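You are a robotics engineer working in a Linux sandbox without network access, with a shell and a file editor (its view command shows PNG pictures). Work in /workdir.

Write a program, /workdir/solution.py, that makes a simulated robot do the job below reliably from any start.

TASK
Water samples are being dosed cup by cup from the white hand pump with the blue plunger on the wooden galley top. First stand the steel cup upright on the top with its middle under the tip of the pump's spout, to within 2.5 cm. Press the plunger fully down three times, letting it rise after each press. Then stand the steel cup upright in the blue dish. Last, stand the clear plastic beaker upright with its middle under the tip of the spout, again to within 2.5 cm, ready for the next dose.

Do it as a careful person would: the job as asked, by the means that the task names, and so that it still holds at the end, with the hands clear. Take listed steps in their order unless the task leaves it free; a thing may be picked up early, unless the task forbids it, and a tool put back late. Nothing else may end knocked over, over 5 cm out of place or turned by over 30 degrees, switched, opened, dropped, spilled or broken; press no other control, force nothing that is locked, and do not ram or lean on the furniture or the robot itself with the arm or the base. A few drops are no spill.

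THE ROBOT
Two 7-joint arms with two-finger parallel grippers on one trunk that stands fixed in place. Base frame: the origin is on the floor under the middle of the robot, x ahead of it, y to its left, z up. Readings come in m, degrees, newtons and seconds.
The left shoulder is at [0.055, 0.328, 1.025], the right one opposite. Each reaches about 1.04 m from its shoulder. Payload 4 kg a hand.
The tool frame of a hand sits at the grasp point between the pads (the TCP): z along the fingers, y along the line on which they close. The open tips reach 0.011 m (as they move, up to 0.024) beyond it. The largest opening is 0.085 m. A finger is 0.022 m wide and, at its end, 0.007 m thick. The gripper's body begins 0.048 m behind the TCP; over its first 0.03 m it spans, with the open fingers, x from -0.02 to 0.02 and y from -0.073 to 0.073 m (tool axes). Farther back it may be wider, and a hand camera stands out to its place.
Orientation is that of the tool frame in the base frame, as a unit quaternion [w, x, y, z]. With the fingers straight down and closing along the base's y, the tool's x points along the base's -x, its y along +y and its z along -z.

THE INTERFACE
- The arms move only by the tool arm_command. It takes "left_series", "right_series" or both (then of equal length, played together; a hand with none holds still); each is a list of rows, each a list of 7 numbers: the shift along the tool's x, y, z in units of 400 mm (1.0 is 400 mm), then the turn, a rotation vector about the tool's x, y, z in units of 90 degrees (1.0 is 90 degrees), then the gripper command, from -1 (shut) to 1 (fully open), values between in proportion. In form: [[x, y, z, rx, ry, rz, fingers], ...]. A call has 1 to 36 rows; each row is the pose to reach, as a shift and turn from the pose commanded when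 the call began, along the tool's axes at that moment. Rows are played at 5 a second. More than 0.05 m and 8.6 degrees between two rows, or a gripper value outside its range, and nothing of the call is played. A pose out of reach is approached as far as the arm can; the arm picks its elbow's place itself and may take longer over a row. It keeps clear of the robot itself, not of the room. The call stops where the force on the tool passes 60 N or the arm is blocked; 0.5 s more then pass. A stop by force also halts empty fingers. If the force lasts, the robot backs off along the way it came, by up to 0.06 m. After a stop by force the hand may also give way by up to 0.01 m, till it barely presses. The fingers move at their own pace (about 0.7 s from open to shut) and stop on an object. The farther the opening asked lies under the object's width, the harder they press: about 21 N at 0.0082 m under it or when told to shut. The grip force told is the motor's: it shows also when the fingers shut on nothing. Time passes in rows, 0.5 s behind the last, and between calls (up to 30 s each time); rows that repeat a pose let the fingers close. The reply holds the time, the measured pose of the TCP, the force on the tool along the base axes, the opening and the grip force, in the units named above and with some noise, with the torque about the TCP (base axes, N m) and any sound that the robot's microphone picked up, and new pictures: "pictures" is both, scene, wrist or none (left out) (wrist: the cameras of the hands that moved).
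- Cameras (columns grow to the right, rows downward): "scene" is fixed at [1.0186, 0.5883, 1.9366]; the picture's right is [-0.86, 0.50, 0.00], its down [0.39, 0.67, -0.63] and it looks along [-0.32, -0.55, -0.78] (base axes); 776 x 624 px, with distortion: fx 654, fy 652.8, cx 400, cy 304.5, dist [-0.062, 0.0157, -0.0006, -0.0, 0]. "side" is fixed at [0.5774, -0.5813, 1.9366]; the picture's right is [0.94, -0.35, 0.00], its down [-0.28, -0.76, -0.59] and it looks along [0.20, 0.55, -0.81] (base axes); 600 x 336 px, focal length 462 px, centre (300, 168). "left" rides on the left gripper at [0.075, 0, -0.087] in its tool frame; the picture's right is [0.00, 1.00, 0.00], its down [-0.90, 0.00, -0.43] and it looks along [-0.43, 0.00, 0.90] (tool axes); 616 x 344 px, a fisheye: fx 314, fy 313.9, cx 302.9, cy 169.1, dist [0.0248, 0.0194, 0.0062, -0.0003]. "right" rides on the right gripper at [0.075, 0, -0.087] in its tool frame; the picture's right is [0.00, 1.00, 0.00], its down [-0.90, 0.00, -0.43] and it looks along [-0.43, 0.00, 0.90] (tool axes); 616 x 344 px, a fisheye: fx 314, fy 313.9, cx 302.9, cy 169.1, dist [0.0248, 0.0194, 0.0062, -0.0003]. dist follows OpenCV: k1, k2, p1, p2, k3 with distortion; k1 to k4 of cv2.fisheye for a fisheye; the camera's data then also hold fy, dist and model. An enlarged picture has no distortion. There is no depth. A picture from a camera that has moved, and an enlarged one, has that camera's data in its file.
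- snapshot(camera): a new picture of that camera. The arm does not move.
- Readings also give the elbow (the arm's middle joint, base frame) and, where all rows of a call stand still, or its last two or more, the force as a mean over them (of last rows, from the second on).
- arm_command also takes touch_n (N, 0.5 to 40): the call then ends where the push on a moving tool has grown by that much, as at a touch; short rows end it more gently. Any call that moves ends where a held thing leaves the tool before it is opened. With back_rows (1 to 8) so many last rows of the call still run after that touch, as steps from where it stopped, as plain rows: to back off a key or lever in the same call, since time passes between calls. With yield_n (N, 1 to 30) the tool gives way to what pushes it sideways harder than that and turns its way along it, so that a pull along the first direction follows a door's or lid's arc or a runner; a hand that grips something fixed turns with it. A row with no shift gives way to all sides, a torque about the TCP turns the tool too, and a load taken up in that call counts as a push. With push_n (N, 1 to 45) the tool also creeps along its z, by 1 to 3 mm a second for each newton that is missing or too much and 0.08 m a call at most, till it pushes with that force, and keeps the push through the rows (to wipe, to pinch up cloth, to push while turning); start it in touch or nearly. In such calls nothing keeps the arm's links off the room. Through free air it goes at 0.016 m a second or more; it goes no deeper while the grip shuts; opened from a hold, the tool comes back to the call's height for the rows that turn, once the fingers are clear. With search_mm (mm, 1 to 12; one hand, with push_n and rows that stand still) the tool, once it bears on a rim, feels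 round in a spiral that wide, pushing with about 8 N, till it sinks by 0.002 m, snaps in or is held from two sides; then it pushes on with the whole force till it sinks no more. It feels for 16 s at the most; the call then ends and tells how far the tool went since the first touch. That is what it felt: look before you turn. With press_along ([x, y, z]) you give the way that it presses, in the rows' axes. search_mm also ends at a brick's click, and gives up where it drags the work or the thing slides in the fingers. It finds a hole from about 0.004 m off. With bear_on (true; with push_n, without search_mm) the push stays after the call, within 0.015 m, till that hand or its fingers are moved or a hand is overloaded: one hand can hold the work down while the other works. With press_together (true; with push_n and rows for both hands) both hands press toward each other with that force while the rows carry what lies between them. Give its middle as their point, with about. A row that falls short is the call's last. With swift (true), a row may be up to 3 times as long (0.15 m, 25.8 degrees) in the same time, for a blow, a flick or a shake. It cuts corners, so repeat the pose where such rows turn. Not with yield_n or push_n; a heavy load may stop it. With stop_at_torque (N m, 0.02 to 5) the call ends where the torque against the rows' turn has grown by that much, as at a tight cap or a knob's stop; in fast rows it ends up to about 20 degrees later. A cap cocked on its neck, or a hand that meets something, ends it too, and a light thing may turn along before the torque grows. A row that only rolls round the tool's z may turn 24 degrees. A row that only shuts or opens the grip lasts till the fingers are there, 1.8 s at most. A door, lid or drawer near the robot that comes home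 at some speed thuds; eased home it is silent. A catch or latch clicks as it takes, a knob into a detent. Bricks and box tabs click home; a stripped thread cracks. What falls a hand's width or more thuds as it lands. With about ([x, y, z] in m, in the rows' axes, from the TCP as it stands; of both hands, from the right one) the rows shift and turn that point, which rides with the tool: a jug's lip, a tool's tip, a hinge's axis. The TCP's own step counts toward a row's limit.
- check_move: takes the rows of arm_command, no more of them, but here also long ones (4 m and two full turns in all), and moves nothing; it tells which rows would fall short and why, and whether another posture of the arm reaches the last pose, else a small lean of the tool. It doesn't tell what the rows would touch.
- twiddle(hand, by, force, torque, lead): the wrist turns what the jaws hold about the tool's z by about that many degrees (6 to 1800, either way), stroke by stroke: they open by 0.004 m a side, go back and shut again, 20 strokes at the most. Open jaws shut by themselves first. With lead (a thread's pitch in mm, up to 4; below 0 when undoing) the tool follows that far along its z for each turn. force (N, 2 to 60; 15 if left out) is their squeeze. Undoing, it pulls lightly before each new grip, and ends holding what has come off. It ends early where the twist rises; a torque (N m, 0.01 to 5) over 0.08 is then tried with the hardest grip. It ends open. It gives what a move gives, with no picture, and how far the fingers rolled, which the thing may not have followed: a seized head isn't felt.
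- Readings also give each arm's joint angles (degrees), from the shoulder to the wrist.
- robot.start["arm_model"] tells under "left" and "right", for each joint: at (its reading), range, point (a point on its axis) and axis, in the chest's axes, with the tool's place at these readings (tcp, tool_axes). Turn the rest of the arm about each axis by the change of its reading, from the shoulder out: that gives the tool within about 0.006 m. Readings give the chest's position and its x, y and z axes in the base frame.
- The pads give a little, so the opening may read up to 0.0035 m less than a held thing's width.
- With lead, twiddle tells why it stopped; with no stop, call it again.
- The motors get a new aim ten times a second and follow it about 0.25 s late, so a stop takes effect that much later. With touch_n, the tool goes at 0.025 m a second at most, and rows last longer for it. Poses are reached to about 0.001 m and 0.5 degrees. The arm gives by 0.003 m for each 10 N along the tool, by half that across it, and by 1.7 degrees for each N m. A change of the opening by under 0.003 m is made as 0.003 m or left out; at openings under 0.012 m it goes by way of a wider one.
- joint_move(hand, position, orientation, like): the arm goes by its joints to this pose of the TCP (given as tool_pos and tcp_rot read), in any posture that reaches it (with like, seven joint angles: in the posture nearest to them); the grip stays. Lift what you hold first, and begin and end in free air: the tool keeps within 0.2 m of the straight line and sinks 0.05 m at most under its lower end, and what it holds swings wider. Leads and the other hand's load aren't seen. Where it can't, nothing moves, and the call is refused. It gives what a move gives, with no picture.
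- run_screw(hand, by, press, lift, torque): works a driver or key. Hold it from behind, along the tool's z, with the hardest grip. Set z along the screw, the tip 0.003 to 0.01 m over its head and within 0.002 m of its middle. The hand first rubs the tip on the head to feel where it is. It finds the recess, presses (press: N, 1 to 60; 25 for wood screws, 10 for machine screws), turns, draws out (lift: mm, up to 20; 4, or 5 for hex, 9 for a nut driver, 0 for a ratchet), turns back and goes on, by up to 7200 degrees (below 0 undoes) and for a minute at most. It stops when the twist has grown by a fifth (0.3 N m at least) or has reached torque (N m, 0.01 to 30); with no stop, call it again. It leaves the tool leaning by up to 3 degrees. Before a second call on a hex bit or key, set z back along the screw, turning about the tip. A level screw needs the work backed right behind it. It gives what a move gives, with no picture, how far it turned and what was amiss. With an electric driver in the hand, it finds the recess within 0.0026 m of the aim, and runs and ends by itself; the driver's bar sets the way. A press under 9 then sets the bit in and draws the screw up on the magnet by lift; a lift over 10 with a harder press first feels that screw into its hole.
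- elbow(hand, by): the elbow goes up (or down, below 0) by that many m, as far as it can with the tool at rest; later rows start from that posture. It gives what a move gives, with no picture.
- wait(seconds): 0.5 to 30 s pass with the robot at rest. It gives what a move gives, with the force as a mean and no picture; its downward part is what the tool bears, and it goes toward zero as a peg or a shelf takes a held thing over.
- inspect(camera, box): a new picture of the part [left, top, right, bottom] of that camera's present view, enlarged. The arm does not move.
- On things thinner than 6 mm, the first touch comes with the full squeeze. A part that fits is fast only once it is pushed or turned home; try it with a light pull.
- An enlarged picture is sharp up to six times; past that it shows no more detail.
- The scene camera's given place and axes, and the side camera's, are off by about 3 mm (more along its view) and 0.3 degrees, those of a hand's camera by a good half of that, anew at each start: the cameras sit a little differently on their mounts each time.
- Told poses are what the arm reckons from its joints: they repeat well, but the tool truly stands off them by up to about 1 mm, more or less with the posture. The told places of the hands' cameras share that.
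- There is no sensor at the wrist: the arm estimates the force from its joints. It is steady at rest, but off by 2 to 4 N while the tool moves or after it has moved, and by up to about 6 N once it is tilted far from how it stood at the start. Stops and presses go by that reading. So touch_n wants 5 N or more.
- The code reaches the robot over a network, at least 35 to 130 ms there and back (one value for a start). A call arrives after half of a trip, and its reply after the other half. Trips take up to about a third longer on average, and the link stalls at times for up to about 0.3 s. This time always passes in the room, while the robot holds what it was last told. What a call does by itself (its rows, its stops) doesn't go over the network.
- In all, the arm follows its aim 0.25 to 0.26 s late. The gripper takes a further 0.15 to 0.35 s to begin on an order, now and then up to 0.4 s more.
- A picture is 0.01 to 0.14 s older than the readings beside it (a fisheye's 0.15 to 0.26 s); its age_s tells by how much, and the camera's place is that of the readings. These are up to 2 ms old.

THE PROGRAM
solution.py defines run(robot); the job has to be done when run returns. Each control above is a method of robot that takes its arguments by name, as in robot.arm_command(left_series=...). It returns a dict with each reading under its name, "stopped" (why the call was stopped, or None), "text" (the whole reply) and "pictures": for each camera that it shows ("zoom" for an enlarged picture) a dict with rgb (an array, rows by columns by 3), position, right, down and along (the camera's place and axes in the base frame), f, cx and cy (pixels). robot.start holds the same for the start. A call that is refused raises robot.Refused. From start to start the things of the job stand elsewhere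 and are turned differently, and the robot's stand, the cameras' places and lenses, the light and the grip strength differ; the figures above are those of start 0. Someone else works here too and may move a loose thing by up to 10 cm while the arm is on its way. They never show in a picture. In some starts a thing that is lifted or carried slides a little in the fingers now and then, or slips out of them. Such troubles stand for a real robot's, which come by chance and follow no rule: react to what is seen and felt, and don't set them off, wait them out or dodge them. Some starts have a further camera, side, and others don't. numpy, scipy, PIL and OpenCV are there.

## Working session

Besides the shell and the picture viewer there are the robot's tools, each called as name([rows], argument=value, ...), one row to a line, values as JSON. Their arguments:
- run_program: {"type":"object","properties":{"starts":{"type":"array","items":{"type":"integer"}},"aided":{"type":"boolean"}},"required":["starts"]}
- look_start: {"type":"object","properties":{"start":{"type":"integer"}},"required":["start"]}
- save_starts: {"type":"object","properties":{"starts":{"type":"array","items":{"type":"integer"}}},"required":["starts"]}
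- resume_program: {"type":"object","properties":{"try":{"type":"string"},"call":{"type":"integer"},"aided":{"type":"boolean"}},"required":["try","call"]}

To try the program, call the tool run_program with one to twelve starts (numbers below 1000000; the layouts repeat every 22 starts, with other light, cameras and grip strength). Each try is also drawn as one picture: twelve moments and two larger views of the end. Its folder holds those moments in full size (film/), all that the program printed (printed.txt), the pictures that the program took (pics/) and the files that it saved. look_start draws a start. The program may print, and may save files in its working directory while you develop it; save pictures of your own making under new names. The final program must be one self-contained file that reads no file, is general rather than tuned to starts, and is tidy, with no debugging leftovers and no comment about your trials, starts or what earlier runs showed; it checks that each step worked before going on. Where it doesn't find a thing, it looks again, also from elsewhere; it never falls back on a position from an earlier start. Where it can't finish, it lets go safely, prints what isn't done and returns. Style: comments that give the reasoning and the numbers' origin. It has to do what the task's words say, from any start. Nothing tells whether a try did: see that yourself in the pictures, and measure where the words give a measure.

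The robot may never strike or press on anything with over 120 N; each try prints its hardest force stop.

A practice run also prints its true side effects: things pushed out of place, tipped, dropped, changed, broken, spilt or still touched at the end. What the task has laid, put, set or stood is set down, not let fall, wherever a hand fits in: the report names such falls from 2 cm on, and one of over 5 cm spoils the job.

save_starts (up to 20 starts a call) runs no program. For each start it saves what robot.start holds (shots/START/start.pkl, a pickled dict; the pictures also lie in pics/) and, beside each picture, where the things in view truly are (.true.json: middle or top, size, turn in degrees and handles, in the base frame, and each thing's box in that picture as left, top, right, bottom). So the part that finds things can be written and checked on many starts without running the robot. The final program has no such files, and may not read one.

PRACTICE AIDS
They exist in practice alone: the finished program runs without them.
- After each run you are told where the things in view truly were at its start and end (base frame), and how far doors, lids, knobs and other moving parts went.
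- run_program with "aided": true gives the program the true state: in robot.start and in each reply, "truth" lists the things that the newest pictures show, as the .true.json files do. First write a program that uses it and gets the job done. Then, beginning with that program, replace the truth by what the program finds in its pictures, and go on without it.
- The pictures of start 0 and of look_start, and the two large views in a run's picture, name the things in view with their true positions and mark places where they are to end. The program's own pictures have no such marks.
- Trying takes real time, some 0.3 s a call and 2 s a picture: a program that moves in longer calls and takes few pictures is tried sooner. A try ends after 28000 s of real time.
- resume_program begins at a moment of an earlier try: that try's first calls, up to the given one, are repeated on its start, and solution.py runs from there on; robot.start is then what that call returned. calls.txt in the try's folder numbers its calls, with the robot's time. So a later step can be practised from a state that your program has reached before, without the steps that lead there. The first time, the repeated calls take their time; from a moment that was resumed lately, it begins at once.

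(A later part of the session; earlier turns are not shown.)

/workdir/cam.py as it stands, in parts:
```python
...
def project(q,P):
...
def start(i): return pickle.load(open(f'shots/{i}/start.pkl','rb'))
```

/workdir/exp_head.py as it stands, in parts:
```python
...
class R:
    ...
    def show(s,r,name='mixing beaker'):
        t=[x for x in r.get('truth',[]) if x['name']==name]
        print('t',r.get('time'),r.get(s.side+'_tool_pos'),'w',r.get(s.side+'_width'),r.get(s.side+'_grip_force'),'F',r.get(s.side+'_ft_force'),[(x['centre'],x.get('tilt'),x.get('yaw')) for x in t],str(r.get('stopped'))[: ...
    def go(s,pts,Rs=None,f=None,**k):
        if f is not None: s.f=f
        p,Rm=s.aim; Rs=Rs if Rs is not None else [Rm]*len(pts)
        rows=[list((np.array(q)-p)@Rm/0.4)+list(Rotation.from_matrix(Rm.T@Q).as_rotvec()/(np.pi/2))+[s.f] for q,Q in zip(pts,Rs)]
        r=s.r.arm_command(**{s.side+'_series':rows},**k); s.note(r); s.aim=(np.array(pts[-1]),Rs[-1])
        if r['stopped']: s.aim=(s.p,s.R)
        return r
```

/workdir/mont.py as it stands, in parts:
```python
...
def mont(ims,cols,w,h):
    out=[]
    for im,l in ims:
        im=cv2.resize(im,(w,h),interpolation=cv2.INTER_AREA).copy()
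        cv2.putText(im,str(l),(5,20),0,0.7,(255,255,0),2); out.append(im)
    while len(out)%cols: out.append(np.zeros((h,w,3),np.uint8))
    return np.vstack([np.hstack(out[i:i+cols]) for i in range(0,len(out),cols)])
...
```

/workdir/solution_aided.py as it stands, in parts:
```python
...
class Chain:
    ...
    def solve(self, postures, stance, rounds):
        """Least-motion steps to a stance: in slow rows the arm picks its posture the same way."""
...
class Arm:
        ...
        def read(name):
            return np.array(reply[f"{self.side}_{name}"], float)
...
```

```bash
cd /workdir && awk '$2>130 && $2<142' runs/007_start4/calls.txt; cat > mkexp.py <<'EOF'
import sys
v,under,lift,gx,gy=map(float,sys.argv[1:6]); name=sys.argv[6] if len(sys.argv)>6 else 'mixing beaker'
open('solution.py','w').write(open('exp_head.py').read()+f'''
def run(robot):
    v,under,lift,name={v},{under},{lift},{name!r}
    a=R(robot,'right'); w=a.last['right_width']; p0=a.p.copy()
    if under>0:
        r=a.go([p0]*3,f=(w-under)/0.085*2-1); a.show(r,name)
    up=np.r_[p0[:2],0.952+lift]; g=np.array([{gx},{gy},up[2]])
    r=a.go([(p0+up)/2,up]); a.show(r,name)
    n=int(np.linalg.norm(g-up)/(v/5)); pts=list(np.linspace(up,g,n+1)[1:])
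    for k in range(0,n,36):
        r=a.go(pts[k:k+36],pictures='both'); a.show(r,name)
        if r['stopped']: break
    r=a.go([a.aim[0]]*3,pictures='both'); a.show(r,name)
    r=a.go([a.aim[0]]*6,f=1,pictures='both'); a.show(r,name)
''')
EOF
python3 mkexp.py 0.04 0.004 0.015 0.78 -0.29
```

```text
89 130.1 s arm_command
90 130.1 s snapshot
91 133.1 s arm_command
92 133.1 s snapshot
93 134.7 s arm_command
94 138.0 s arm_command
95 140.3 s arm_command
```

resume_program(try="007_start4", call=93, aided=true)

```text
start 4: the program ran to its end; ended at 144 s after 5 calls; force stops 0; side effects: none; picture: runs/009_start4/film.png
truly, at the start (base frame, m): steel cup middle [0.916, 0.032, 0.94], turned -96.0 degrees; galley top top [0.78, 0.02, 0.9], turned -90.0 degrees; galley pump plunger middle [0.96, -0.3, 1.084], slid to -0.0 (shut 0.0, open 0.03); weighing dish middle [0.831, 0.244, 0.917], turned -59.0 degrees; mixing beaker middle [0.613, -0.128, 0.938], turned 41.0 degrees; filter cleaning crank middle [0.443, -0.568, 1.125], turned to 0.0 degrees (shut 0.0, open 360.0); dust extractor start button middle [-0.02, -0.494, 1.11], slid to -0.0 (shut 0.0, open 0.005)
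truly, at the end (base frame, m): steel cup middle [0.833, 0.244, 0.944], turned -55.0 degrees; galley top top [0.78, 0.02, 0.9], turned -90.0 degrees; galley pump plunger middle [0.96, -0.3, 1.084], slid to -0.0 (shut 0.0, open 0.03); weighing dish middle [0.831, 0.244, 0.917], turned -59.0 degrees; mixing beaker middle [0.718, -0.204, 0.938], turned 43.0 degrees; cross screwdriver middle [0.776, -0.514, 0.955], turned -176.0 degrees; spanner middle [0.807, -0.61, 0.944], turned 175.0 degrees
truly, parts that move: galley pump plunger slides from 0 (shut) to 30 (open) mm: -0 at the start, -0 to 30 on the way, -0 at the end; filter cleaning crank turns from 0 (shut) to 360 (open) degrees: 0 at the start, 0 to 0 on the way, 0 at the end; dust extractor start button slides from 0 (shut) to 5 (open) mm: -0 at the start, -0 to -0 on the way, -0 at the end; cutlery drawer slides from 0 (shut) to 320 (open) mm: 0 at the start, 0 to 0 on the way, 0 at the end; galley side flap turns from 0 (shut) to 90 (open) degrees: -0 at the start, -0 to -0 on the way, -0 at the end
t 135.8 [0.6107, -0.1278, 0.9521] w 0.0768 25.4 F [-0.6, -0.5, 2.4] [([0.613, -0.128, 0.938], 0, 41.0)] None None
t 136.9 [0.6112, -0.127, 0.9672] w 0.0768 24.3 F [-0.3, -0.3, 1.0] [([0.613, -0.127, 0.952], 0, 41.0)] None None
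t 140.2 [0.6951, -0.2076, 0.9665] w 0.073 0.7 F [-0.2, -1.1, 0.6] [([0.72, -0.205, 0.942], 9, 50.0)] stopped in row 15 (right hand): the held thing left the tool None
t 141.4 [0.695, -0.2075, 0.9665] w 0.073 0.0 F [-0.3, -1.0, 0.7] [([0.72, -0.205, 0.942], 8, 50.0)] None None
t 143.6 [0.695, -0.2075, 0.9665] w 0.0848 0.0 F [-0.3, -1.2, 0.8] [([0.718, -0.204, 0.938], 0, 43.0)] None None
```

```bash
cd /workdir && awk '$2>26 && $2<34' runs/007_start7/calls.txt; cat exp_head.py > solution.py; cat >> solution.py <<'EOF'
def run(robot):
    a=R(robot,'right'); name='steel cup'
    for F in (6,6,6,6,6):
        p0=a.aim[0].copy()
        r=a.go([p0-[0,0,0.003*k] for k in range(1,6)],touch_n=F,pictures='wrist'); a.show(r,name)
    r=a.go([a.aim[0]]*6,f=1,pictures='both'); a.show(r,name)
EOF
```

```text
15 26.8 s arm_command
16 26.9 s snapshot
17 29.9 s arm_command
18 29.9 s snapshot
19 30.7 s arm_command
20 32.2 s arm_command
21 33.4 s arm_command
```

resume_program(try="007_start7", call=19, aided=true)

```text
start 7: the program ran to its end; ended at 40 s after 6 calls; force stops 0; side effects: none; picture: runs/010_start7/film.png
truly, at the start (base frame, m): steel cup middle [0.768, -0.011, 0.94], turned 99.0 degrees; galley top top [0.78, 0.02, 0.9], turned -90.0 degrees; galley pump plunger middle [0.96, -0.3, 1.084], slid to -0.0 (shut 0.0, open 0.03); weighing dish middle [0.696, 0.242, 0.917], turned -22.0 degrees; mixing beaker middle [0.897, -0.025, 0.938], turned 76.0 degrees; filter cleaning crank middle [0.443, -0.568, 1.125], turned to 0.0 degrees (shut 0.0, open 360.0); dust extractor start button middle [-0.02, -0.494, 1.11], slid to -0.0 (shut 0.0, open 0.005)
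truly, at the end (base frame, m): steel cup middle [0.871, -0.292, 0.94], turned 68.0 degrees; galley top top [0.78, 0.02, 0.9], turned -90.0 degrees; galley pump plunger middle [0.96, -0.3, 1.084], slid to -0.0 (shut 0.0, open 0.03); weighing dish middle [0.696, 0.242, 0.917], turned -22.0 degrees; mixing beaker middle [0.897, -0.025, 0.938], turned 76.0 degrees; cross screwdriver middle [0.776, -0.514, 0.955], turned -176.0 degrees; spanner middle [0.807, -0.61, 0.944], turned 175.0 degrees; glue dish middle [1.17, -0.29, 0.872], turned -90.0 degrees; pliers middle [1.026, -0.596, 0.948], turned 95.0 degrees; wax tin middle [1.17, -0.09, 0.874], turned -90.0 degrees; glue brush middle [1.25, -0.19, 0.868], turned 0.0 degrees; tape measure middle [0.696, -0.692, 0.973], turned 175.0 degrees
truly, parts that move: galley pump plunger slides from 0 (shut) to 30 (open) mm: -0 at the start, -0 to -0 on the way, -0 at the end; filter cleaning crank turns from 0 (shut) to 360 (open) degrees: 0 at the start, 0 to 0 on the way, 0 at the end; dust extractor start button slides from 0 (shut) to 5 (open) mm: -0 at the start, -0 to -0 on the way, -0 at the end; cutlery drawer slides from 0 (shut) to 320 (open) mm: 0 at the start, 0 to 0 on the way, 0 at the end
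t 32.0 [0.859, -0.2998, 0.9592] w 0.0692 25.9 F [-3.4, -2.5, -1.1] [([0.86, -0.299, 0.947], 17, 71.0)] stopped in row 4 (right hand): the force on the tool changed None
t 33.3 [0.8589, -0.2996, 0.9592] w 0.0692 26.4 F [-3.2, -2.4, -1.9] [([0.86, -0.299, 0.947], 17, 71.0)] stopped in row 3 (right hand): the force on the tool changed None
t 34.7 [0.8585, -0.2994, 0.9592] w 0.0692 25.1 F [-1.8, -2.4, -1.1] [([0.859, -0.299, 0.947], 18, 71.0)] stopped in row 4 (right hand): the force on the tool changed None
t 36.1 [0.8583, -0.2994, 0.9593] w 0.0692 25.5 F [-1.7, -2.5, -1.0] [([0.859, -0.299, 0.947], 17, 71.0)] stopped in row 4 (right hand): the force on the tool changed None
t 37.5 [0.858, -0.2995, 0.9593] w 0.0692 25.9 F [-2.0, -2.2, -1.0] [([0.859, -0.299, 0.947], 17, 71.0)] stopped in row 4 (right hand): the force on the tool changed None
t 39.6 [0.8588, -0.2988, 0.9596] w 0.0851 0.1 F [-2.3, -2.7, -2.6] [([0.871, -0.292, 0.94], 0, 68.0)] None None
```

```bash
cd /workdir && cat cam.py mont.py && python3 - <<'EOF'
from cam import *; from mont import mont
import numpy as np, cv2
from PIL import Image
ims=[]
for i in range(12):
    s=start(i); s=s[0] if isinstance(s,tuple) else s
    ims.append((s['pictures']['scene']['rgb'],str(i)))
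m=mont(ims,4,480,386)
print(type(m))
(m if hasattr(m,'save') else Image.fromarray(m)).save('v/a.png')
print({k:(v if k!='rgb' else v.shape) for k,v in s['pictures']['scene'].items()}); print({k:(v if k!='rgb' else v.shape) for k,v in s['pictures']['right'].items()}); print({k:(v if k!='rgb' else v.shape) for k,v in s['pictures']['side'].items()})
EOF
```

```text
import numpy as np,cv2,pickle
def project(q,P):
    d=np.asarray(P,float)-q['position']; z=d@q['along']; x=d@q['right']; y=d@q['down']
    m=q.get('model')
    if m=='fisheye':
        r=np.hypot(x,y)+1e-12; t=np.arctan2(r,z); k=q['dist']; t2=t*t
        s=t*(1+t2*(k[0]+t2*(k[1]+t2*(k[2]+t2*k[3]))))/r; x,y=x*s,y*s
    else:
        x,y=x/z,y/z
        if m=='radial':
            k=q['dist']; r2=x*x+y*y; s=1+r2*(k[0]+r2*(k[1]+r2*k[4]))
            x,y=x*s+2*k[2]*x*y+k[3]*(r2+2*x*x),y*s+k[2]*(r2+2*y*y)+2*k[3]*x*y
    return np.stack([q['cx']+q['f']*x,q['cy']+q.get('fy',q['f'])*y],-1)
def start(i): return pickle.load(open(f'shots/{i}/start.pkl','rb'))
import pickle,cv2,numpy as np,sys
def mont(ims,cols,w,h):
    out=[]
    for im,l in ims:
        im=cv2.resize(im,(w,h),interpolation=cv2.INTER_AREA).copy()
        cv2.putText(im,str(l),(5,20),0,0.7,(255,255,0),2); out.append(im)
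    while len(out)%cols: out.append(np.zeros((h,w,3),np.uint8))
    return np.vstack([np.hstack(out[i:i+cols]) for i in range(0,len(out),cols)])
if __name__=='__main__':
  for k in range(4):
    ims=[(pickle.load(open(f'shots/{i}/start.pkl','rb'))['pictures']['scene']['rgb'],i) for i in range(6*k,6*k+6)]
    cv2.imwrite(f'v/m{k}.png',mont(ims,3,640,515)[...,::-1])
<class 'numpy.ndarray'>
{'position': array([ 0.946 , -0.7905,  1.7107]), 'right': array([0.9216, 0.3881, 0.    ]), 'down': array([ 0.2705, -0.6425, -0.717 ]), 'along': array([-0.2782,  0.6608, -0.6971]), 'f': 663.1, 'cx': 400.0, 'cy': 304.5, 'fy': 661.9, 'dist': array([-0.062 ,  0.0157, -0.0006, -0.    ,  0.    ]), 'model': 'radial', 'age_s': 0.139, 'rgb': (624, 776, 3)}
{'position': array([ 0.2976, -0.3355,  1.2168]), 'right': array([2.e-03, 1.e+00, 1.e-04]), 'down': array([ 0.9035, -0.0018,  0.4286]), 'along': array([ 4.286e-01, -7.000e-04, -9.035e-01]), 'f': 314.0, 'cx': 302.9, 'cy': 169.1, 'fy': 313.9, 'dist': array([ 0.0248,  0.0194,  0.0062, -0.0003]), 'model': 'fisheye', 'age_s': 0.259, 'rgb': (344, 616, 3)}
{'position': array([0.7301, 0.7308, 1.8895]), 'right': array([-0.9922,  0.1248,  0.    ]), 'down': array([ 0.0903,  0.7181, -0.6901]), 'along': array([-0.0861, -0.6847, -0.7237]), 'f': 313.0, 'cx': 300.0, 'cy': 168.0, 'age_s': 0.114, 'rgb': (336, 600, 3)}
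```

View /workdir/v/a.png

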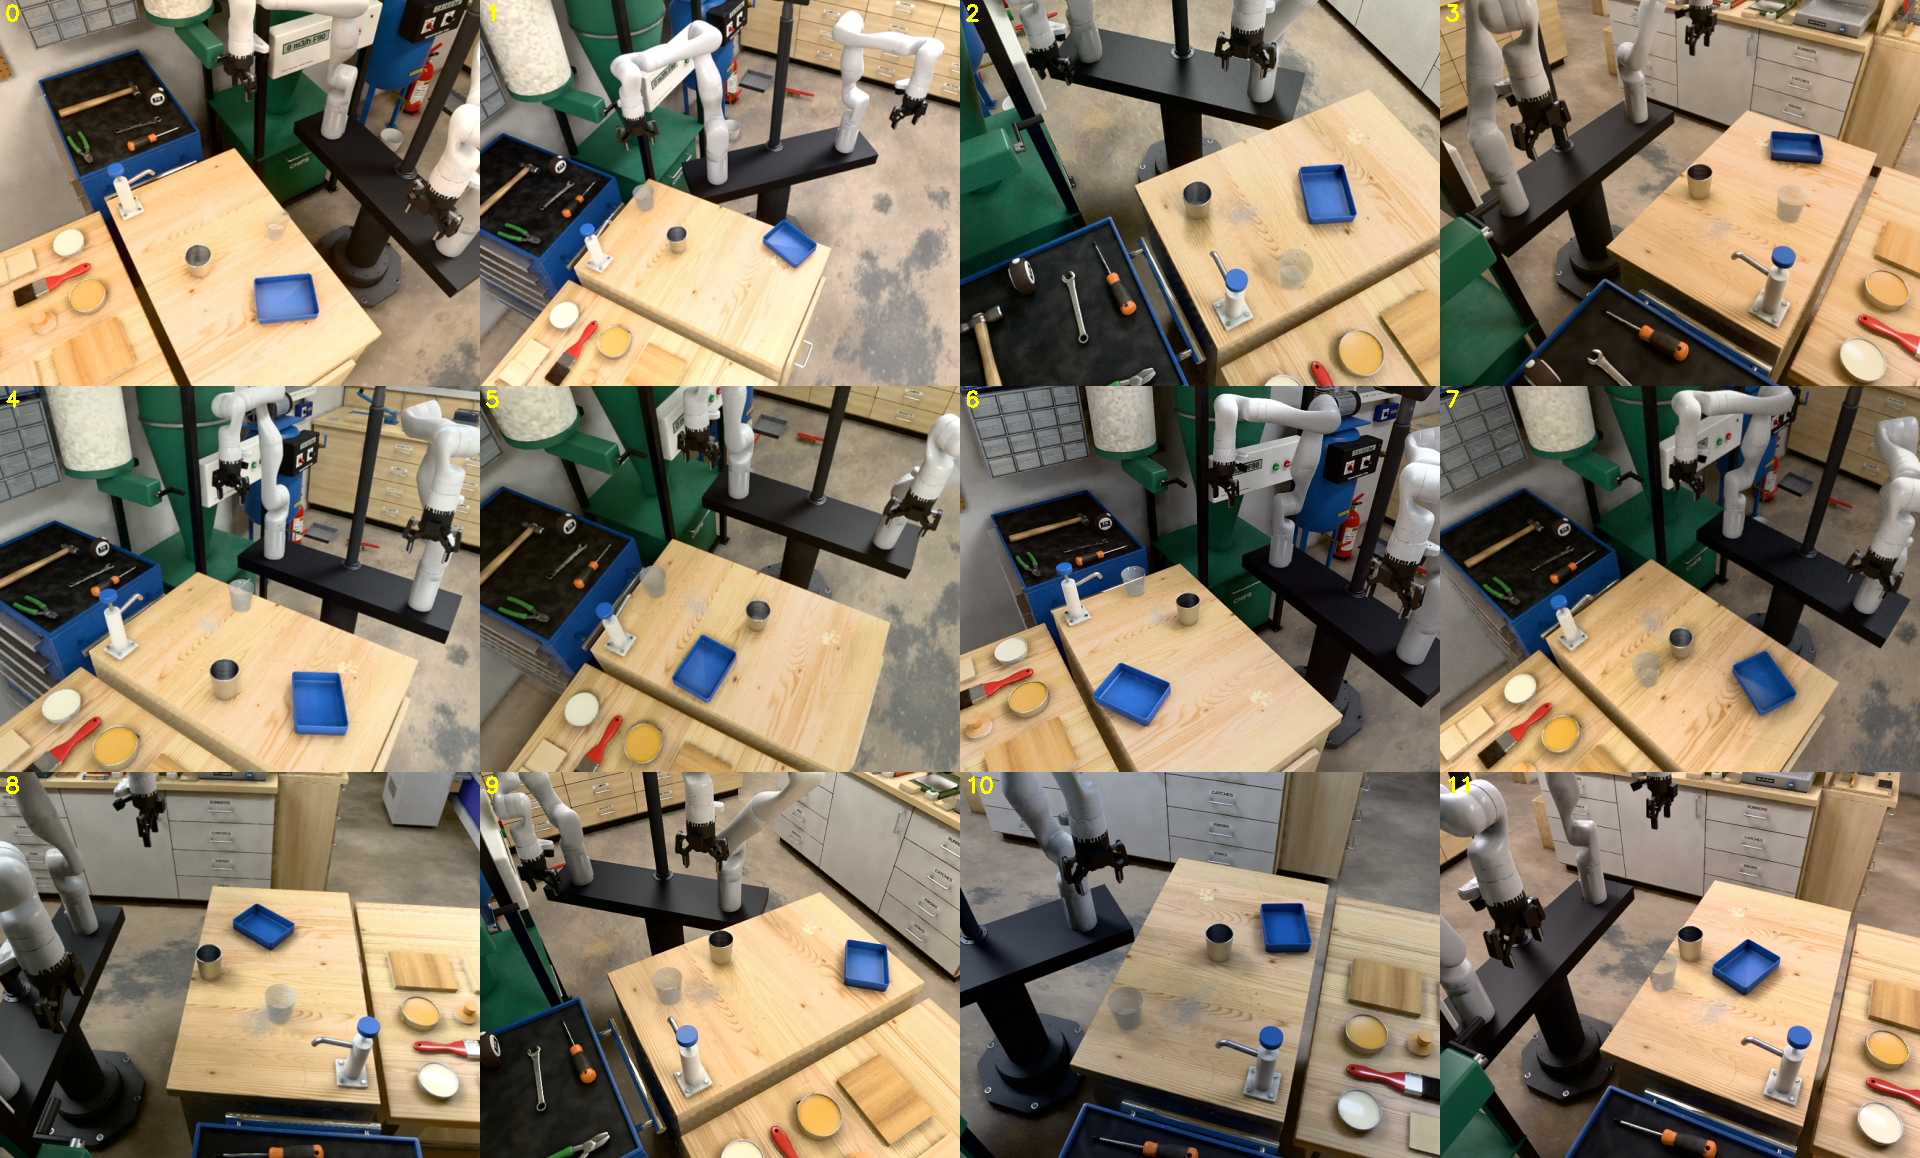

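```bash
cd /workdir && python3 - <<'EOF'
from mont import mont
import numpy as np, pickle, glob
from PIL import Image
ims=[]
fs=sorted(glob.glob('runs/007_start7/look*.pkl'))
for n in [0,1,2,3,4,5,6,7,24,25,26,27,36,37,38,39,40,41,42,43,44,45,46,47]:
    if n>=len(fs): continue
    d=pickle.load(open(fs[n],'rb')); ims.append((d['pics'][d['side']]['rgb'],f"{n} {d['held']} {d['needed']}"))
Image.fromarray(mont(ims,4,480,268)).save('v/a.png'); print(len(fs))
EOF
```

```text
50
```

View /workdir/v/a.png

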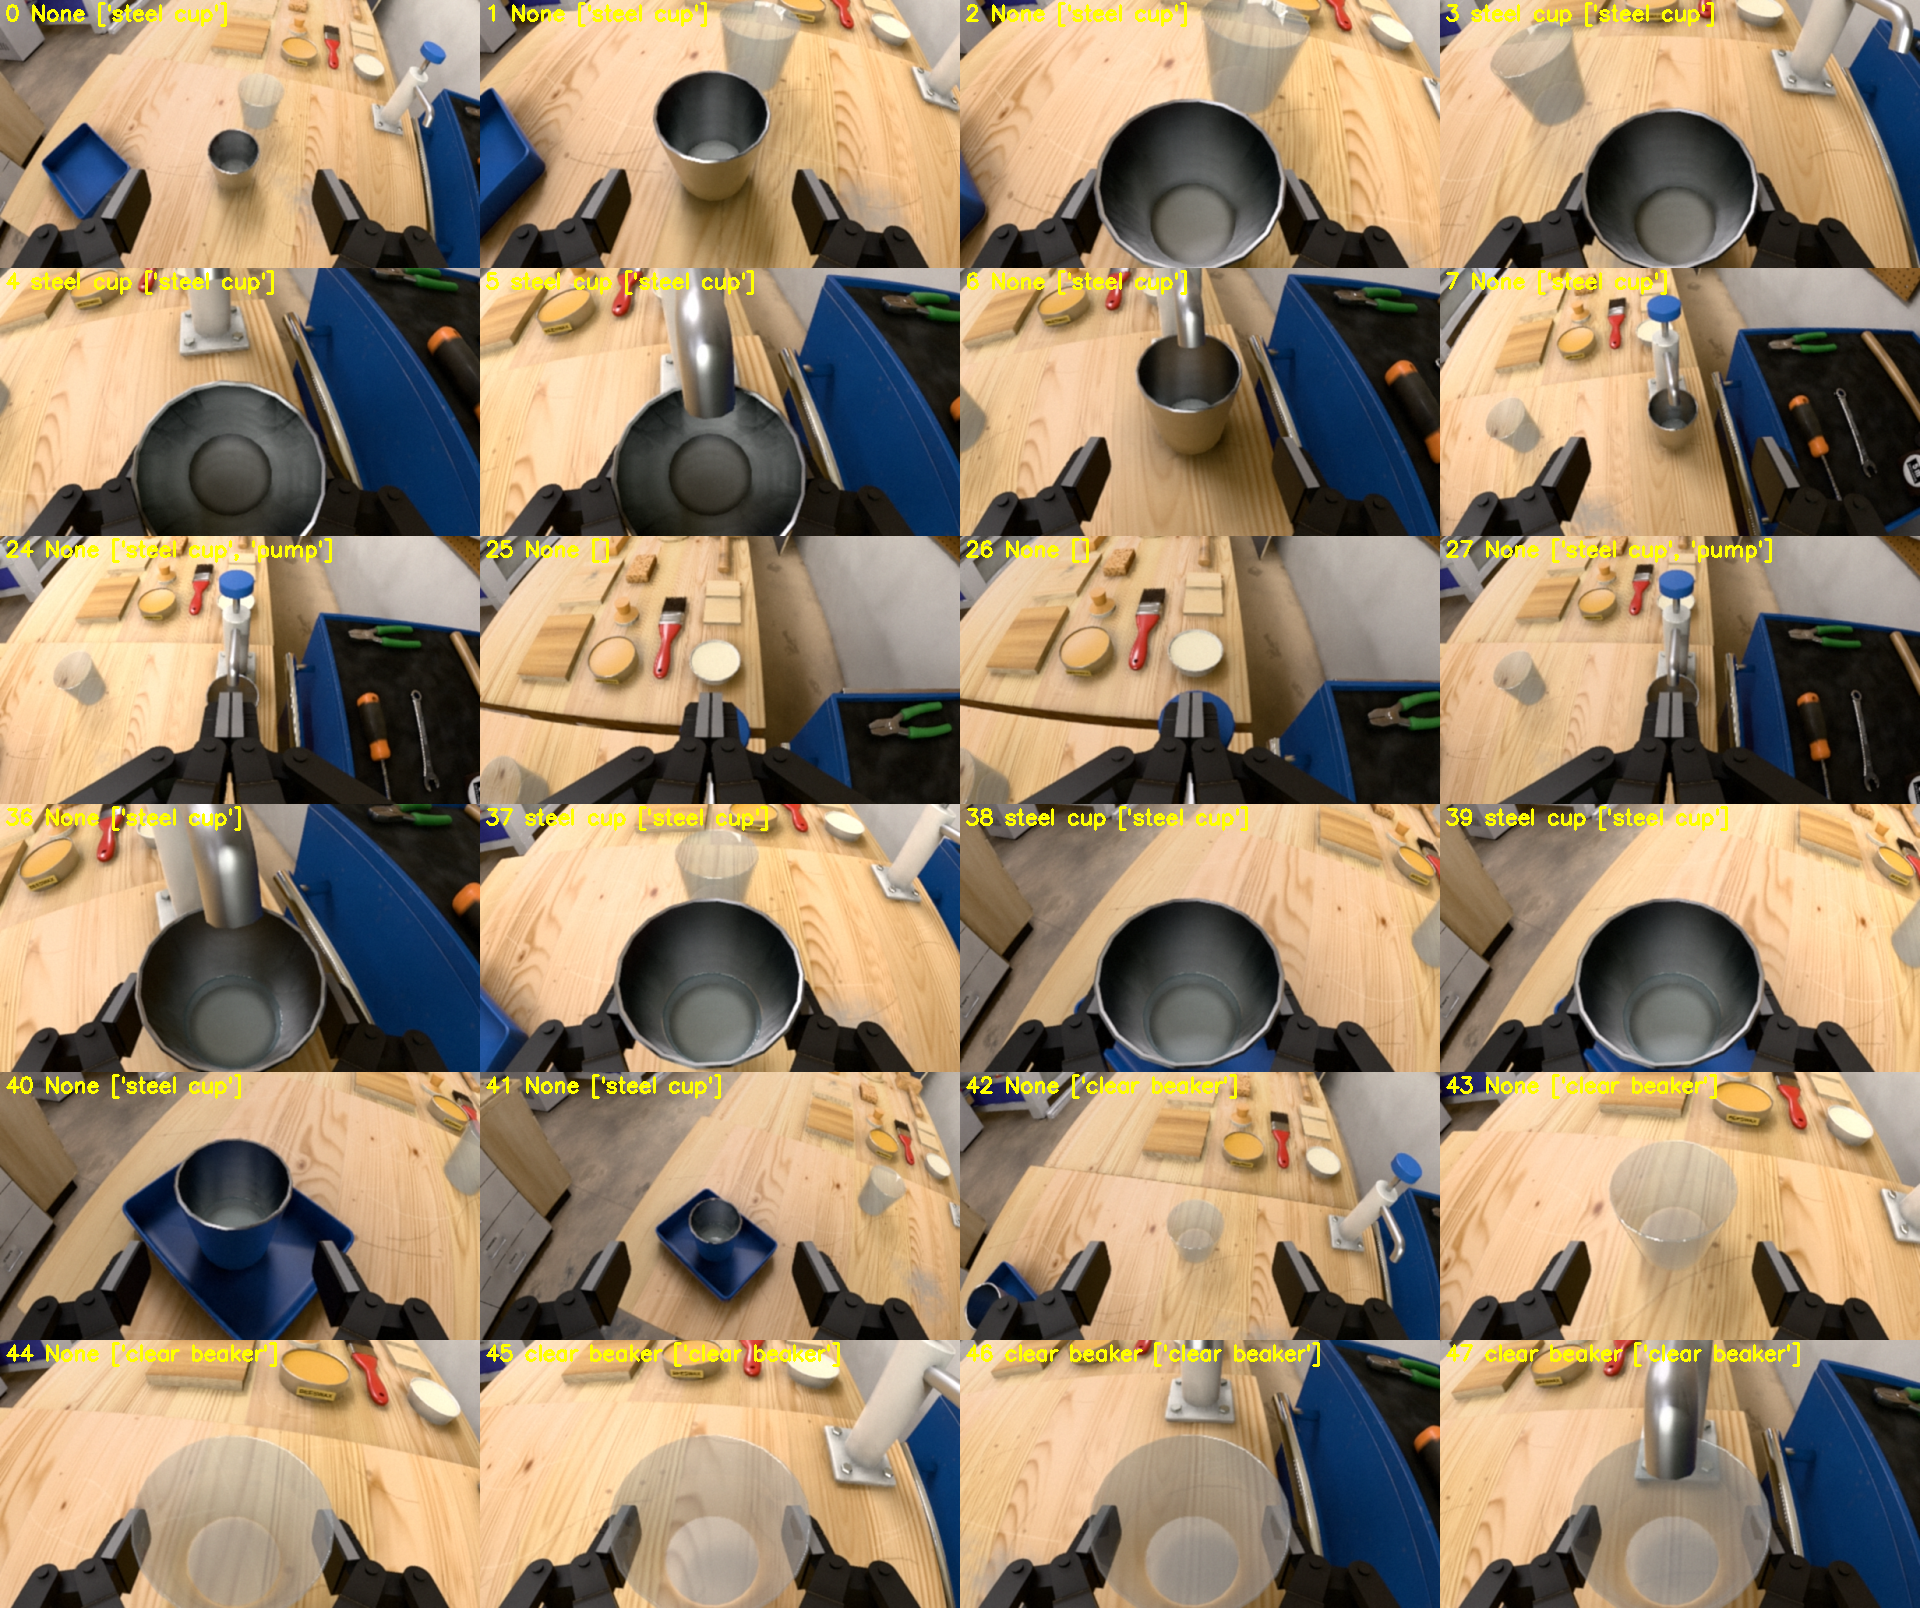

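```bash
cd /workdir && cat > data.py <<'EOF'
import pickle,json,glob,numpy as np
def start(i): return pickle.load(open(f'shots/{i}/start.pkl','rb'))
def truth(i):
    T={}
    for f in glob.glob(f'shots/{i}/**/*.true.json',recursive=True):
        d=json.load(open(f)); d=d if isinstance(d,list) else d.get('things',d)
        for t in d: T[t['name']]=t
    return T
def looks(pat='runs/007_start*/look*.pkl'):
    for f in sorted(glob.glob(pat)):
        d=pickle.load(open(f,'rb')); d['file']=f; d['T']={t['name']:t for t in d['truth']}; yield d
EOF
python3 - <<'EOF'
from data import *; from cam import project
import cv2
T=truth(0); print({k:{a:b for a,b in v.items() if a!='box'} for k,v in T.items() if k in('steel cup','mixing beaker','galley top','galley pump plunger','weighing dish')})
def col(q,P,r=1):
    u,v=np.round(project(q,P)).astype(int); h,w=q['rgb'].shape[:2]
    if not(r<=u<w-r and r<=v<h-r): return np.full(3,np.nan)
    return np.median(q['rgb'][v-r:v+r+1,u-r:u+r+1].reshape(-1,3),0)
f=lambda c:'%3.0f %3.0f %3.0f|%5.2f'%(*c,np.log((c[0]+10)/(c[2]+10)))
print('wood | beaker | cup mouth | dish | cap | barrel')
for i in range(0,40,2):
    s=start(i);T=truth(i)
    for c in ('scene','side'):
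        q=s['pictures'][c]; top=np.array(T['galley top']['top'])
        wood=np.nanmedian([col(q,top+[dx,dy,0]) for dx in np.linspace(-.15,.15,7) for dy in np.linspace(-.15,.15,7)],0)
        p=np.array(T['galley pump plunger']['centre'])
        print('%2d %-5s'%(i,c),*[f(x)+' ' for x in (wood,col(q,T['mixing beaker']['centre'],2),col(q,np.array(T['steel cup']['centre'])+[0,0,.04],2),col(q,T['weighing dish']['centre'],3),col(q,p+[0,0,.008]),col(q,p-[0,0,.12]))])
EOF
```

```text
{'steel cup': {'name': 'steel cup', 'centre': [0.862, 0.055, 0.94], 'size': [0.072, 0.07, 0.08], 'yaw': -42.0, 'tilt': 0, 'foot_top_z': [0.9, 0.98]}, 'galley top': {'name': 'galley top', 'top': [0.78, 0.07, 0.9], 'size': [0.72, 0.42], 'yaw': -90.0}, 'galley pump plunger': {'name': 'galley pump plunger', 'centre': [0.96, -0.25, 1.084], 'handles': [[0.96, -0.25, 1.095]], 'moves': 'slides', 'axis': [0.0, 0.0, -1.0], 'now': -0.0, 'shut_open': [0.0, 0.03]}, 'weighing dish': {'name': 'weighing dish', 'centre': [0.708, 0.257, 0.917], 'size': [0.12, 0.16, 0.035], 'yaw': -115.0, 'tilt': 0, 'foot_top_z': [0.9, 0.935]}, 'mixing beaker': {'name': 'mixing beaker', 'centre': [0.611, 0.057, 0.938], 'size': [0.08, 0.078, 0.075], 'yaw': -175.0, 'tilt': 0, 'foot_top_z': [0.9, 0.975]}}
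wood | beaker | cup mouth | dish | cap | barrel
 0 scene 255 220 170| 0.39  239 209 173| 0.31   94  84  75| 0.20  111 150 226|-0.67   60 125 210|-1.15  255 235 206| 0.20 
 0 side  229 186 138| 0.48  177 152 123| 0.34   48  39  34| 0.28   50  93 157|-1.02  100 124 178|-0.54  123 107  87| 0.32 
 2 scene 234 202 161| 0.36  182 170 150| 0.18   73  76  77|-0.05   81 127 206|-0.86   77 127 210|-0.93  168 159 146| 0.13 
 2 side  242 210 166| 0.36  198 182 158| 0.21   75  79  81|-0.07   90 137 220|-0.83   49 115 204|-1.29  235 227 213| 0.09 
 4 scene 248 211 160| 0.42  199 193 173| 0.13   95 101 105|-0.09   49 111 200|-1.27   43 107 189|-1.32  247 242 224| 0.09 
 4 side  249 203 152| 0.47  188 176 160| 0.15   49  50  53|-0.07   39 101 188|-1.40   40 103 187|-1.37  253 238 218| 0.14 
 6 scene 230 198 160| 0.34  148 138 126| 0.15   31  31  34|-0.07   54 117 215|-1.26   42 113 209|-1.44  222 211 195| 0.12 
 6 side  242 208 176| 0.30  166 143 122| 0.29   46  44  47|-0.02  145 166 230|-0.44  112 146 222|-0.64  201 178 160| 0.22 
 8 scene 235 200 155| 0.40  188 176 154| 0.19   37  43  48|-0.21   38  97 179|-1.37   88 134 219|-0.85  111 105  96| 0.13 
 8 side  223 186 140| 0.44  157 146 126| 0.21   22  23  24|-0.06   32  91 170|-1.46   42 108 198|-1.39  227 214 193| 0.15 
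10 scene 176 155 125| 0.32  127 120 108| 0.15   20  26  36|-0.43   26  84 174|-1.63   37  86 167|-1.33   71  69  69| 0.03 
10 side  201 173 137| 0.36  158 147 139| 0.12   19  25  37|-0.48   34  98 199|-1.56   25  86 177|-1.68  193 188 190| 0.01 
12 scene 188 154 110| 0.50  124 113  97| 0.23   31  33  35|-0.09   40  79 139|-1.09   24  69 127|-1.39  143 134 115| 0.20 
12 side  216 181 129| 0.49  169 153 130| 0.25   53  60  58|-0.08   39  93 166|-1.28   23  88 163|-1.66  198 191 172| 0.13 
14 scene 227 195 156| 0.36  152 135 114| 0.27   44  49  57|-0.22   25  76 154|-1.54   47  95 176|-1.18   82  72  67| 0.18 
14 side  224 185 140| 0.44  148 141 131| 0.11   26  27  37|-0.27   25  82 160|-1.58   26  87 164|-1.58  220 206 195| 0.12 
16 scene 230 191 140| 0.47  160 140 118| 0.28   31  31  31| 0.00   47  85 145|-1.00   45  91 159|-1.12  101  89  75| 0.27 
16 side  242 196 136| 0.55  157 140 119| 0.26   52  50  50| 0.03   28  84 154|-1.46   33  90 160|-1.37  224 206 182| 0.20 
18 scene 254 217 175| 0.36  180 161 138| 0.25   58  48  42| 0.27  124 157 223|-0.55  125 153 217|-0.52  156 136 111| 0.32 
18 side  255 208 152| 0.49  173 146 115| 0.38   73  64  58| 0.20   69 122 202|-0.99   49 111 188|-1.21  253 226 194| 0.25 
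20 scene 250 195 139| 0.56  175 152 129| 0.29   61  58  55| 0.09   68 114 188|-0.93   60 114 193|-1.06  254 225 197| 0.24 
20 side  205 167 119| 0.51  154 136 110| 0.31   40  39  37| 0.06   37  86 150|-1.23   86 116 173|-0.65   94  80  61| 0.38 
22 scene 250 203 150| 0.49  180 167 146| 0.20   95  95  93| 0.02   30  84 158|-1.44   72 134 222|-1.04  255 246 219| 0.15 
22 side  229 195 145| 0.43  170 160 137| 0.20   89  94  93|-0.04   27  82 156|-1.50   46 118 210|-1.37  235 228 209| 0.11 
24 scene 227 196 144| 0.43  182 168 140| 0.25   39  42  42|-0.06   39 105 194|-1.43   44 114 204|-1.38  226 219 199| 0.12 
24 side  255 238 181| 0.33  254 245 211| 0.18   84  90  89|-0.05   99 149 233|-0.80   67 145 247|-1.21  255 255 231| 0.09 
26 scene 222 194 149| 0.38  221 217 201| 0.09   63  59  57| 0.09   41  97 182|-1.33   88 130 208|-0.80  103  94  80| 0.23 
26 side  255 213 163| 0.43  208 182 157| 0.27  111  99  93| 0.16  150 166 225|-0.38   82 140 229|-0.95  254 237 209| 0.19 
28 scene 231 200 160| 0.35  182 166 145| 0.21   71  71  72|-0.01   60 113 202|-1.11   40 104 190|-1.39  224 212 196| 0.13 
28 side  202 174 138| 0.36  170 164 156| 0.08   27  25  28|-0.03   51  92 160|-1.02   54  91 155|-0.95   87  78  67| 0.23 
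30 scene 226 197 159| 0.33  164 156 147| 0.10   49  54  64|-0.23   52 101 186|-1.15   57 112 205|-1.17  114 106  97| 0.15 
30 side  223 192 154| 0.35  154 149 147| 0.04   30  34  45|-0.32   37  96 193|-1.46   29  97 198|-1.67  218 213 211| 0.03 
32 scene 214 172 124| 0.51  150 127 106| 0.32   53  48  45| 0.14   60 104 177|-0.98   72 107 169|-0.78  155 141 124| 0.21 
32 side  235 186 133| 0.54  156 137 120| 0.24   54  50  50| 0.06   47 103 187|-1.24   39  94 170|-1.30  228 202 183| 0.21 
34 scene 252 216 164| 0.41  238 221 189| 0.22   72  74  73|-0.01   60 118 208|-1.14   52 129 225|-1.33  247 236 214| 0.14 
34 side  229 190 145| 0.43  186 169 144| 0.24   37  34  36| 0.02   50 104 185|-1.18   67 118 195|-0.98  220 206 184| 0.17 
36 scene 252 219 174| 0.35  152 141 125| 0.18   60  67  72|-0.16   50 103 186|-1.18   40 104 193|-1.40  222 216 203| 0.09 
36 side  239 200 146| 0.47  154 145 128| 0.17   34  34  33| 0.02   34  96 179|-1.46   27  95 176|-1.61  219 208 189| 0.14 
38 scene 216 185 148| 0.36  187 173 158| 0.16   78  78  84|-0.07   93 126 198|-0.70   41  97 179|-1.31  206 194 184| 0.11 
38 side  252 208 158| 0.44  186 159 136| 0.29   63  61  65|-0.03   63 106 182|-0.97   58 108 187|-1.06  174 164 156| 0.10 
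```

```bash
cd /workdir && cat > t7.py <<'EOF'
from data import *; from cam import project
import cv2
np.set_printoptions(precision=3,suppress=True,linewidth=170)
def outline(c,cam,foot=.032,rim=.04,h=.075,z=.9):
    d=cam[:2]-c[:2]; D=np.hypot(*d); a=np.arctan2(d[1],d[0]); rz=foot+(rim-foot)*(cam[2]-z)/h
    phi=np.arccos(min(rz/D,1))
    P=lambda ang,s:np.c_[c[0]+(foot+(rim-foot)*s)*np.cos(a+ang),c[1]+(foot+(rim-foot)*s)*np.sin(a+ang),z+h*s+0*ang]
    return np.vstack([P(np.linspace(phi,2*np.pi-phi,18),1),P(np.full(6,-phi),np.linspace(.9,.1,6)),P(np.linspace(-phi,phi,10),0),P(np.full(6,phi),np.linspace(.1,.9,6))])
def pairs(q,c,L,dl=.003):
    p=outline(c,q['position']); t=np.roll(p,-1,0)-np.roll(p,1,0); n=np.cross(t,p-q['position']); n/=np.linalg.norm(n,axis=1)[:,None]
    if ((p-p.mean(0))*n).sum()<0: n=-n
    o=[]
    for s in(-1,1):
        uv=project(q,p+s*dl*n).astype(np.float32); o.append(cv2.remap(L,uv[None,:,0],uv[None,:,1],cv2.INTER_LINEAR,borderValue=(np.nan,)*3)[0])
    return o
pos=[];neg=[];rng=np.random.default_rng(0); per=[]
for d in looks():
    T=d['T']
    if 'mixing beaker' not in T or T['mixing beaker']['tilt']>3 or T['mixing beaker']['centre'][2]>.94 or d['stance'][2]<.98: continue
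    q=d['pics'][d['side']]; L=cv2.GaussianBlur(np.log(q['rgb'].astype(np.float32)+10),(0,0),1.0)
    c=np.array(T['mixing beaker']['centre']); a,b=pairs(q,c,L)
    ok=(b[:,0]-b[:,2]>.25)&(b[:,0]>4.9)&(a[:,0]>4.4)
    if ok.sum()<20: continue
    pos.append((a-b)[ok]); per.append((d['file'][9:],np.median((a-b)[ok],0),np.exp(np.median(b[ok],0))-10))
    for k in range(4):
        a,b=pairs(q,c+np.r_[.12*np.array([np.cos(k*1.57),np.sin(k*1.57)]),0],L)
        ok=(b[:,0]-b[:,2]>.25)&(b[:,0]>4.9)&(a[:,0]-a[:,2]>.25)&(a[:,0]>4.9); neg.append((a-b)[ok])
pos=np.vstack(pos);neg=np.vstack(neg);print(len(pos),len(neg),np.median(pos,0),pos.std(0),neg.std(0))
neg=neg[np.abs(neg).max(1)<.25]
C=np.cov(neg.T); w=np.linalg.solve(C,np.median(pos,0)); w/=np.abs(w).max(); print('w',w)
for w in [w,[-1,0,1],[-1,0,.7],[-1,0,.6],[-1,0,.5],[-1,.5,.25],[-1,0,0],[0,-1,1]]:
    w=np.array(w,float); s=np.percentile(np.abs(neg@w),68); print(w,'sigma',round(s,4),'snr pct',np.percentile(pos@w/s,[5,10,25,50,75]))
for p in per[::12]: print(*p)
EOF
python3 t7.py
```

```text
3666 9332 [-0.068 -0.026  0.033] [0.116 0.13  0.178] [0.059 0.07  0.09 ]
w [-1.     0.106  0.442]
[-1.     0.106  0.442] sigma 0.0111 snr pct [ 0.004  1.316  3.799  7.718 12.247]
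[-1.  0.  1.] sigma 0.0274 snr pct [-0.343  0.429  1.844  3.849  6.928]
[-1.   0.   0.7] sigma 0.0165 snr pct [0.614 1.6   3.332 5.876 9.39 ]
[-1.   0.   0.6] sigma 0.0138 snr pct [ 0.586  1.637  3.684  6.837 10.78 ]
[-1.   0.   0.5] sigma 0.0114 snr pct [-0.016  1.324  3.899  8.03  12.709]
[-1.    0.5   0.25] sigma 0.0108 snr pct [0.592 1.512 3.318 6.112 9.54 ]
[-1.  0.  0.] sigma 0.0149 snr pct [-10.405  -4.987   0.574   4.544   9.454]
[ 0. -1.  1.] sigma 0.0165 snr pct [-0.525  0.265  1.695  3.907  7.399]
start0/look026.pkl [-0.05  -0.036 -0.005] [238.461 187.874 138.725]
start10/look027.pkl [-0.098  0.043  0.198] [179.484 151.137 117.395]
start12/look011.pkl [-0.14  -0.116 -0.086] [212.89  170.324 122.131]
start2/look017.pkl [-0.045 -0.009  0.049] [250.463 210.823 161.913]
start2/look034.pkl [-0.003  0.038  0.124] [221.768 183.208 132.158]
start3/look027.pkl [-0.049 -0.     0.051] [247.401 206.689 154.275]
start6/look035.pkl [-0.125 -0.069  0.064] [210.35  175.277 132.564]
start7/look024.pkl [-0.142 -0.125 -0.098] [252.335 218.927 170.532]
start9/look000.pkl [-0.088 -0.051  0.049] [253.513 212.343 152.839]/workdir/t7.py:10: RuntimeWarning: invalid value encountered in divide
  p=outline(c,q['position']); t=np.roll(p,-1,0)-np.roll(p,1,0); n=np.cross(t,p-q['position']); n/=np.linalg.norm(n,axis=1)[:,None]
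```

```bash
cd /workdir && python3 - <<'EOF'
from data import *; from cam import project; from mont import mont
import cv2; from PIL import Image
ims=[]
for n in (1,3,45,43):
    d=pickle.load(open(f'runs/007_start7/look{n:03d}.pkl','rb')); q=d['pics'][d['side']]; im=cv2.resize(q['rgb'],None,fx=1.5,fy=1.5)
    p,R=d['pose']; w=d['width']/2
    for s in(-1,1):
        for box in ([(w-.001,0.015),(w+.009,0.015),(w-.001,-.03),(w+.016,-.03)],[(w+.016,-.022),(.076,-.045),(w-.001,-.03),(.02,-.07),(.076,-.07)]):
            P=np.array([[x,s*y,z] for y,z in box for x in(-.012,.013)])@R.T+p
            cv2.polylines(im,[cv2.convexHull((project(q,P)*1.5).astype(np.int32))],True,(0,255,0),1)
    ims.append((im,n))
Image.fromarray(mont(ims,2,924,516)).save('v/a.png')
EOF
```

```text
(no output)
```

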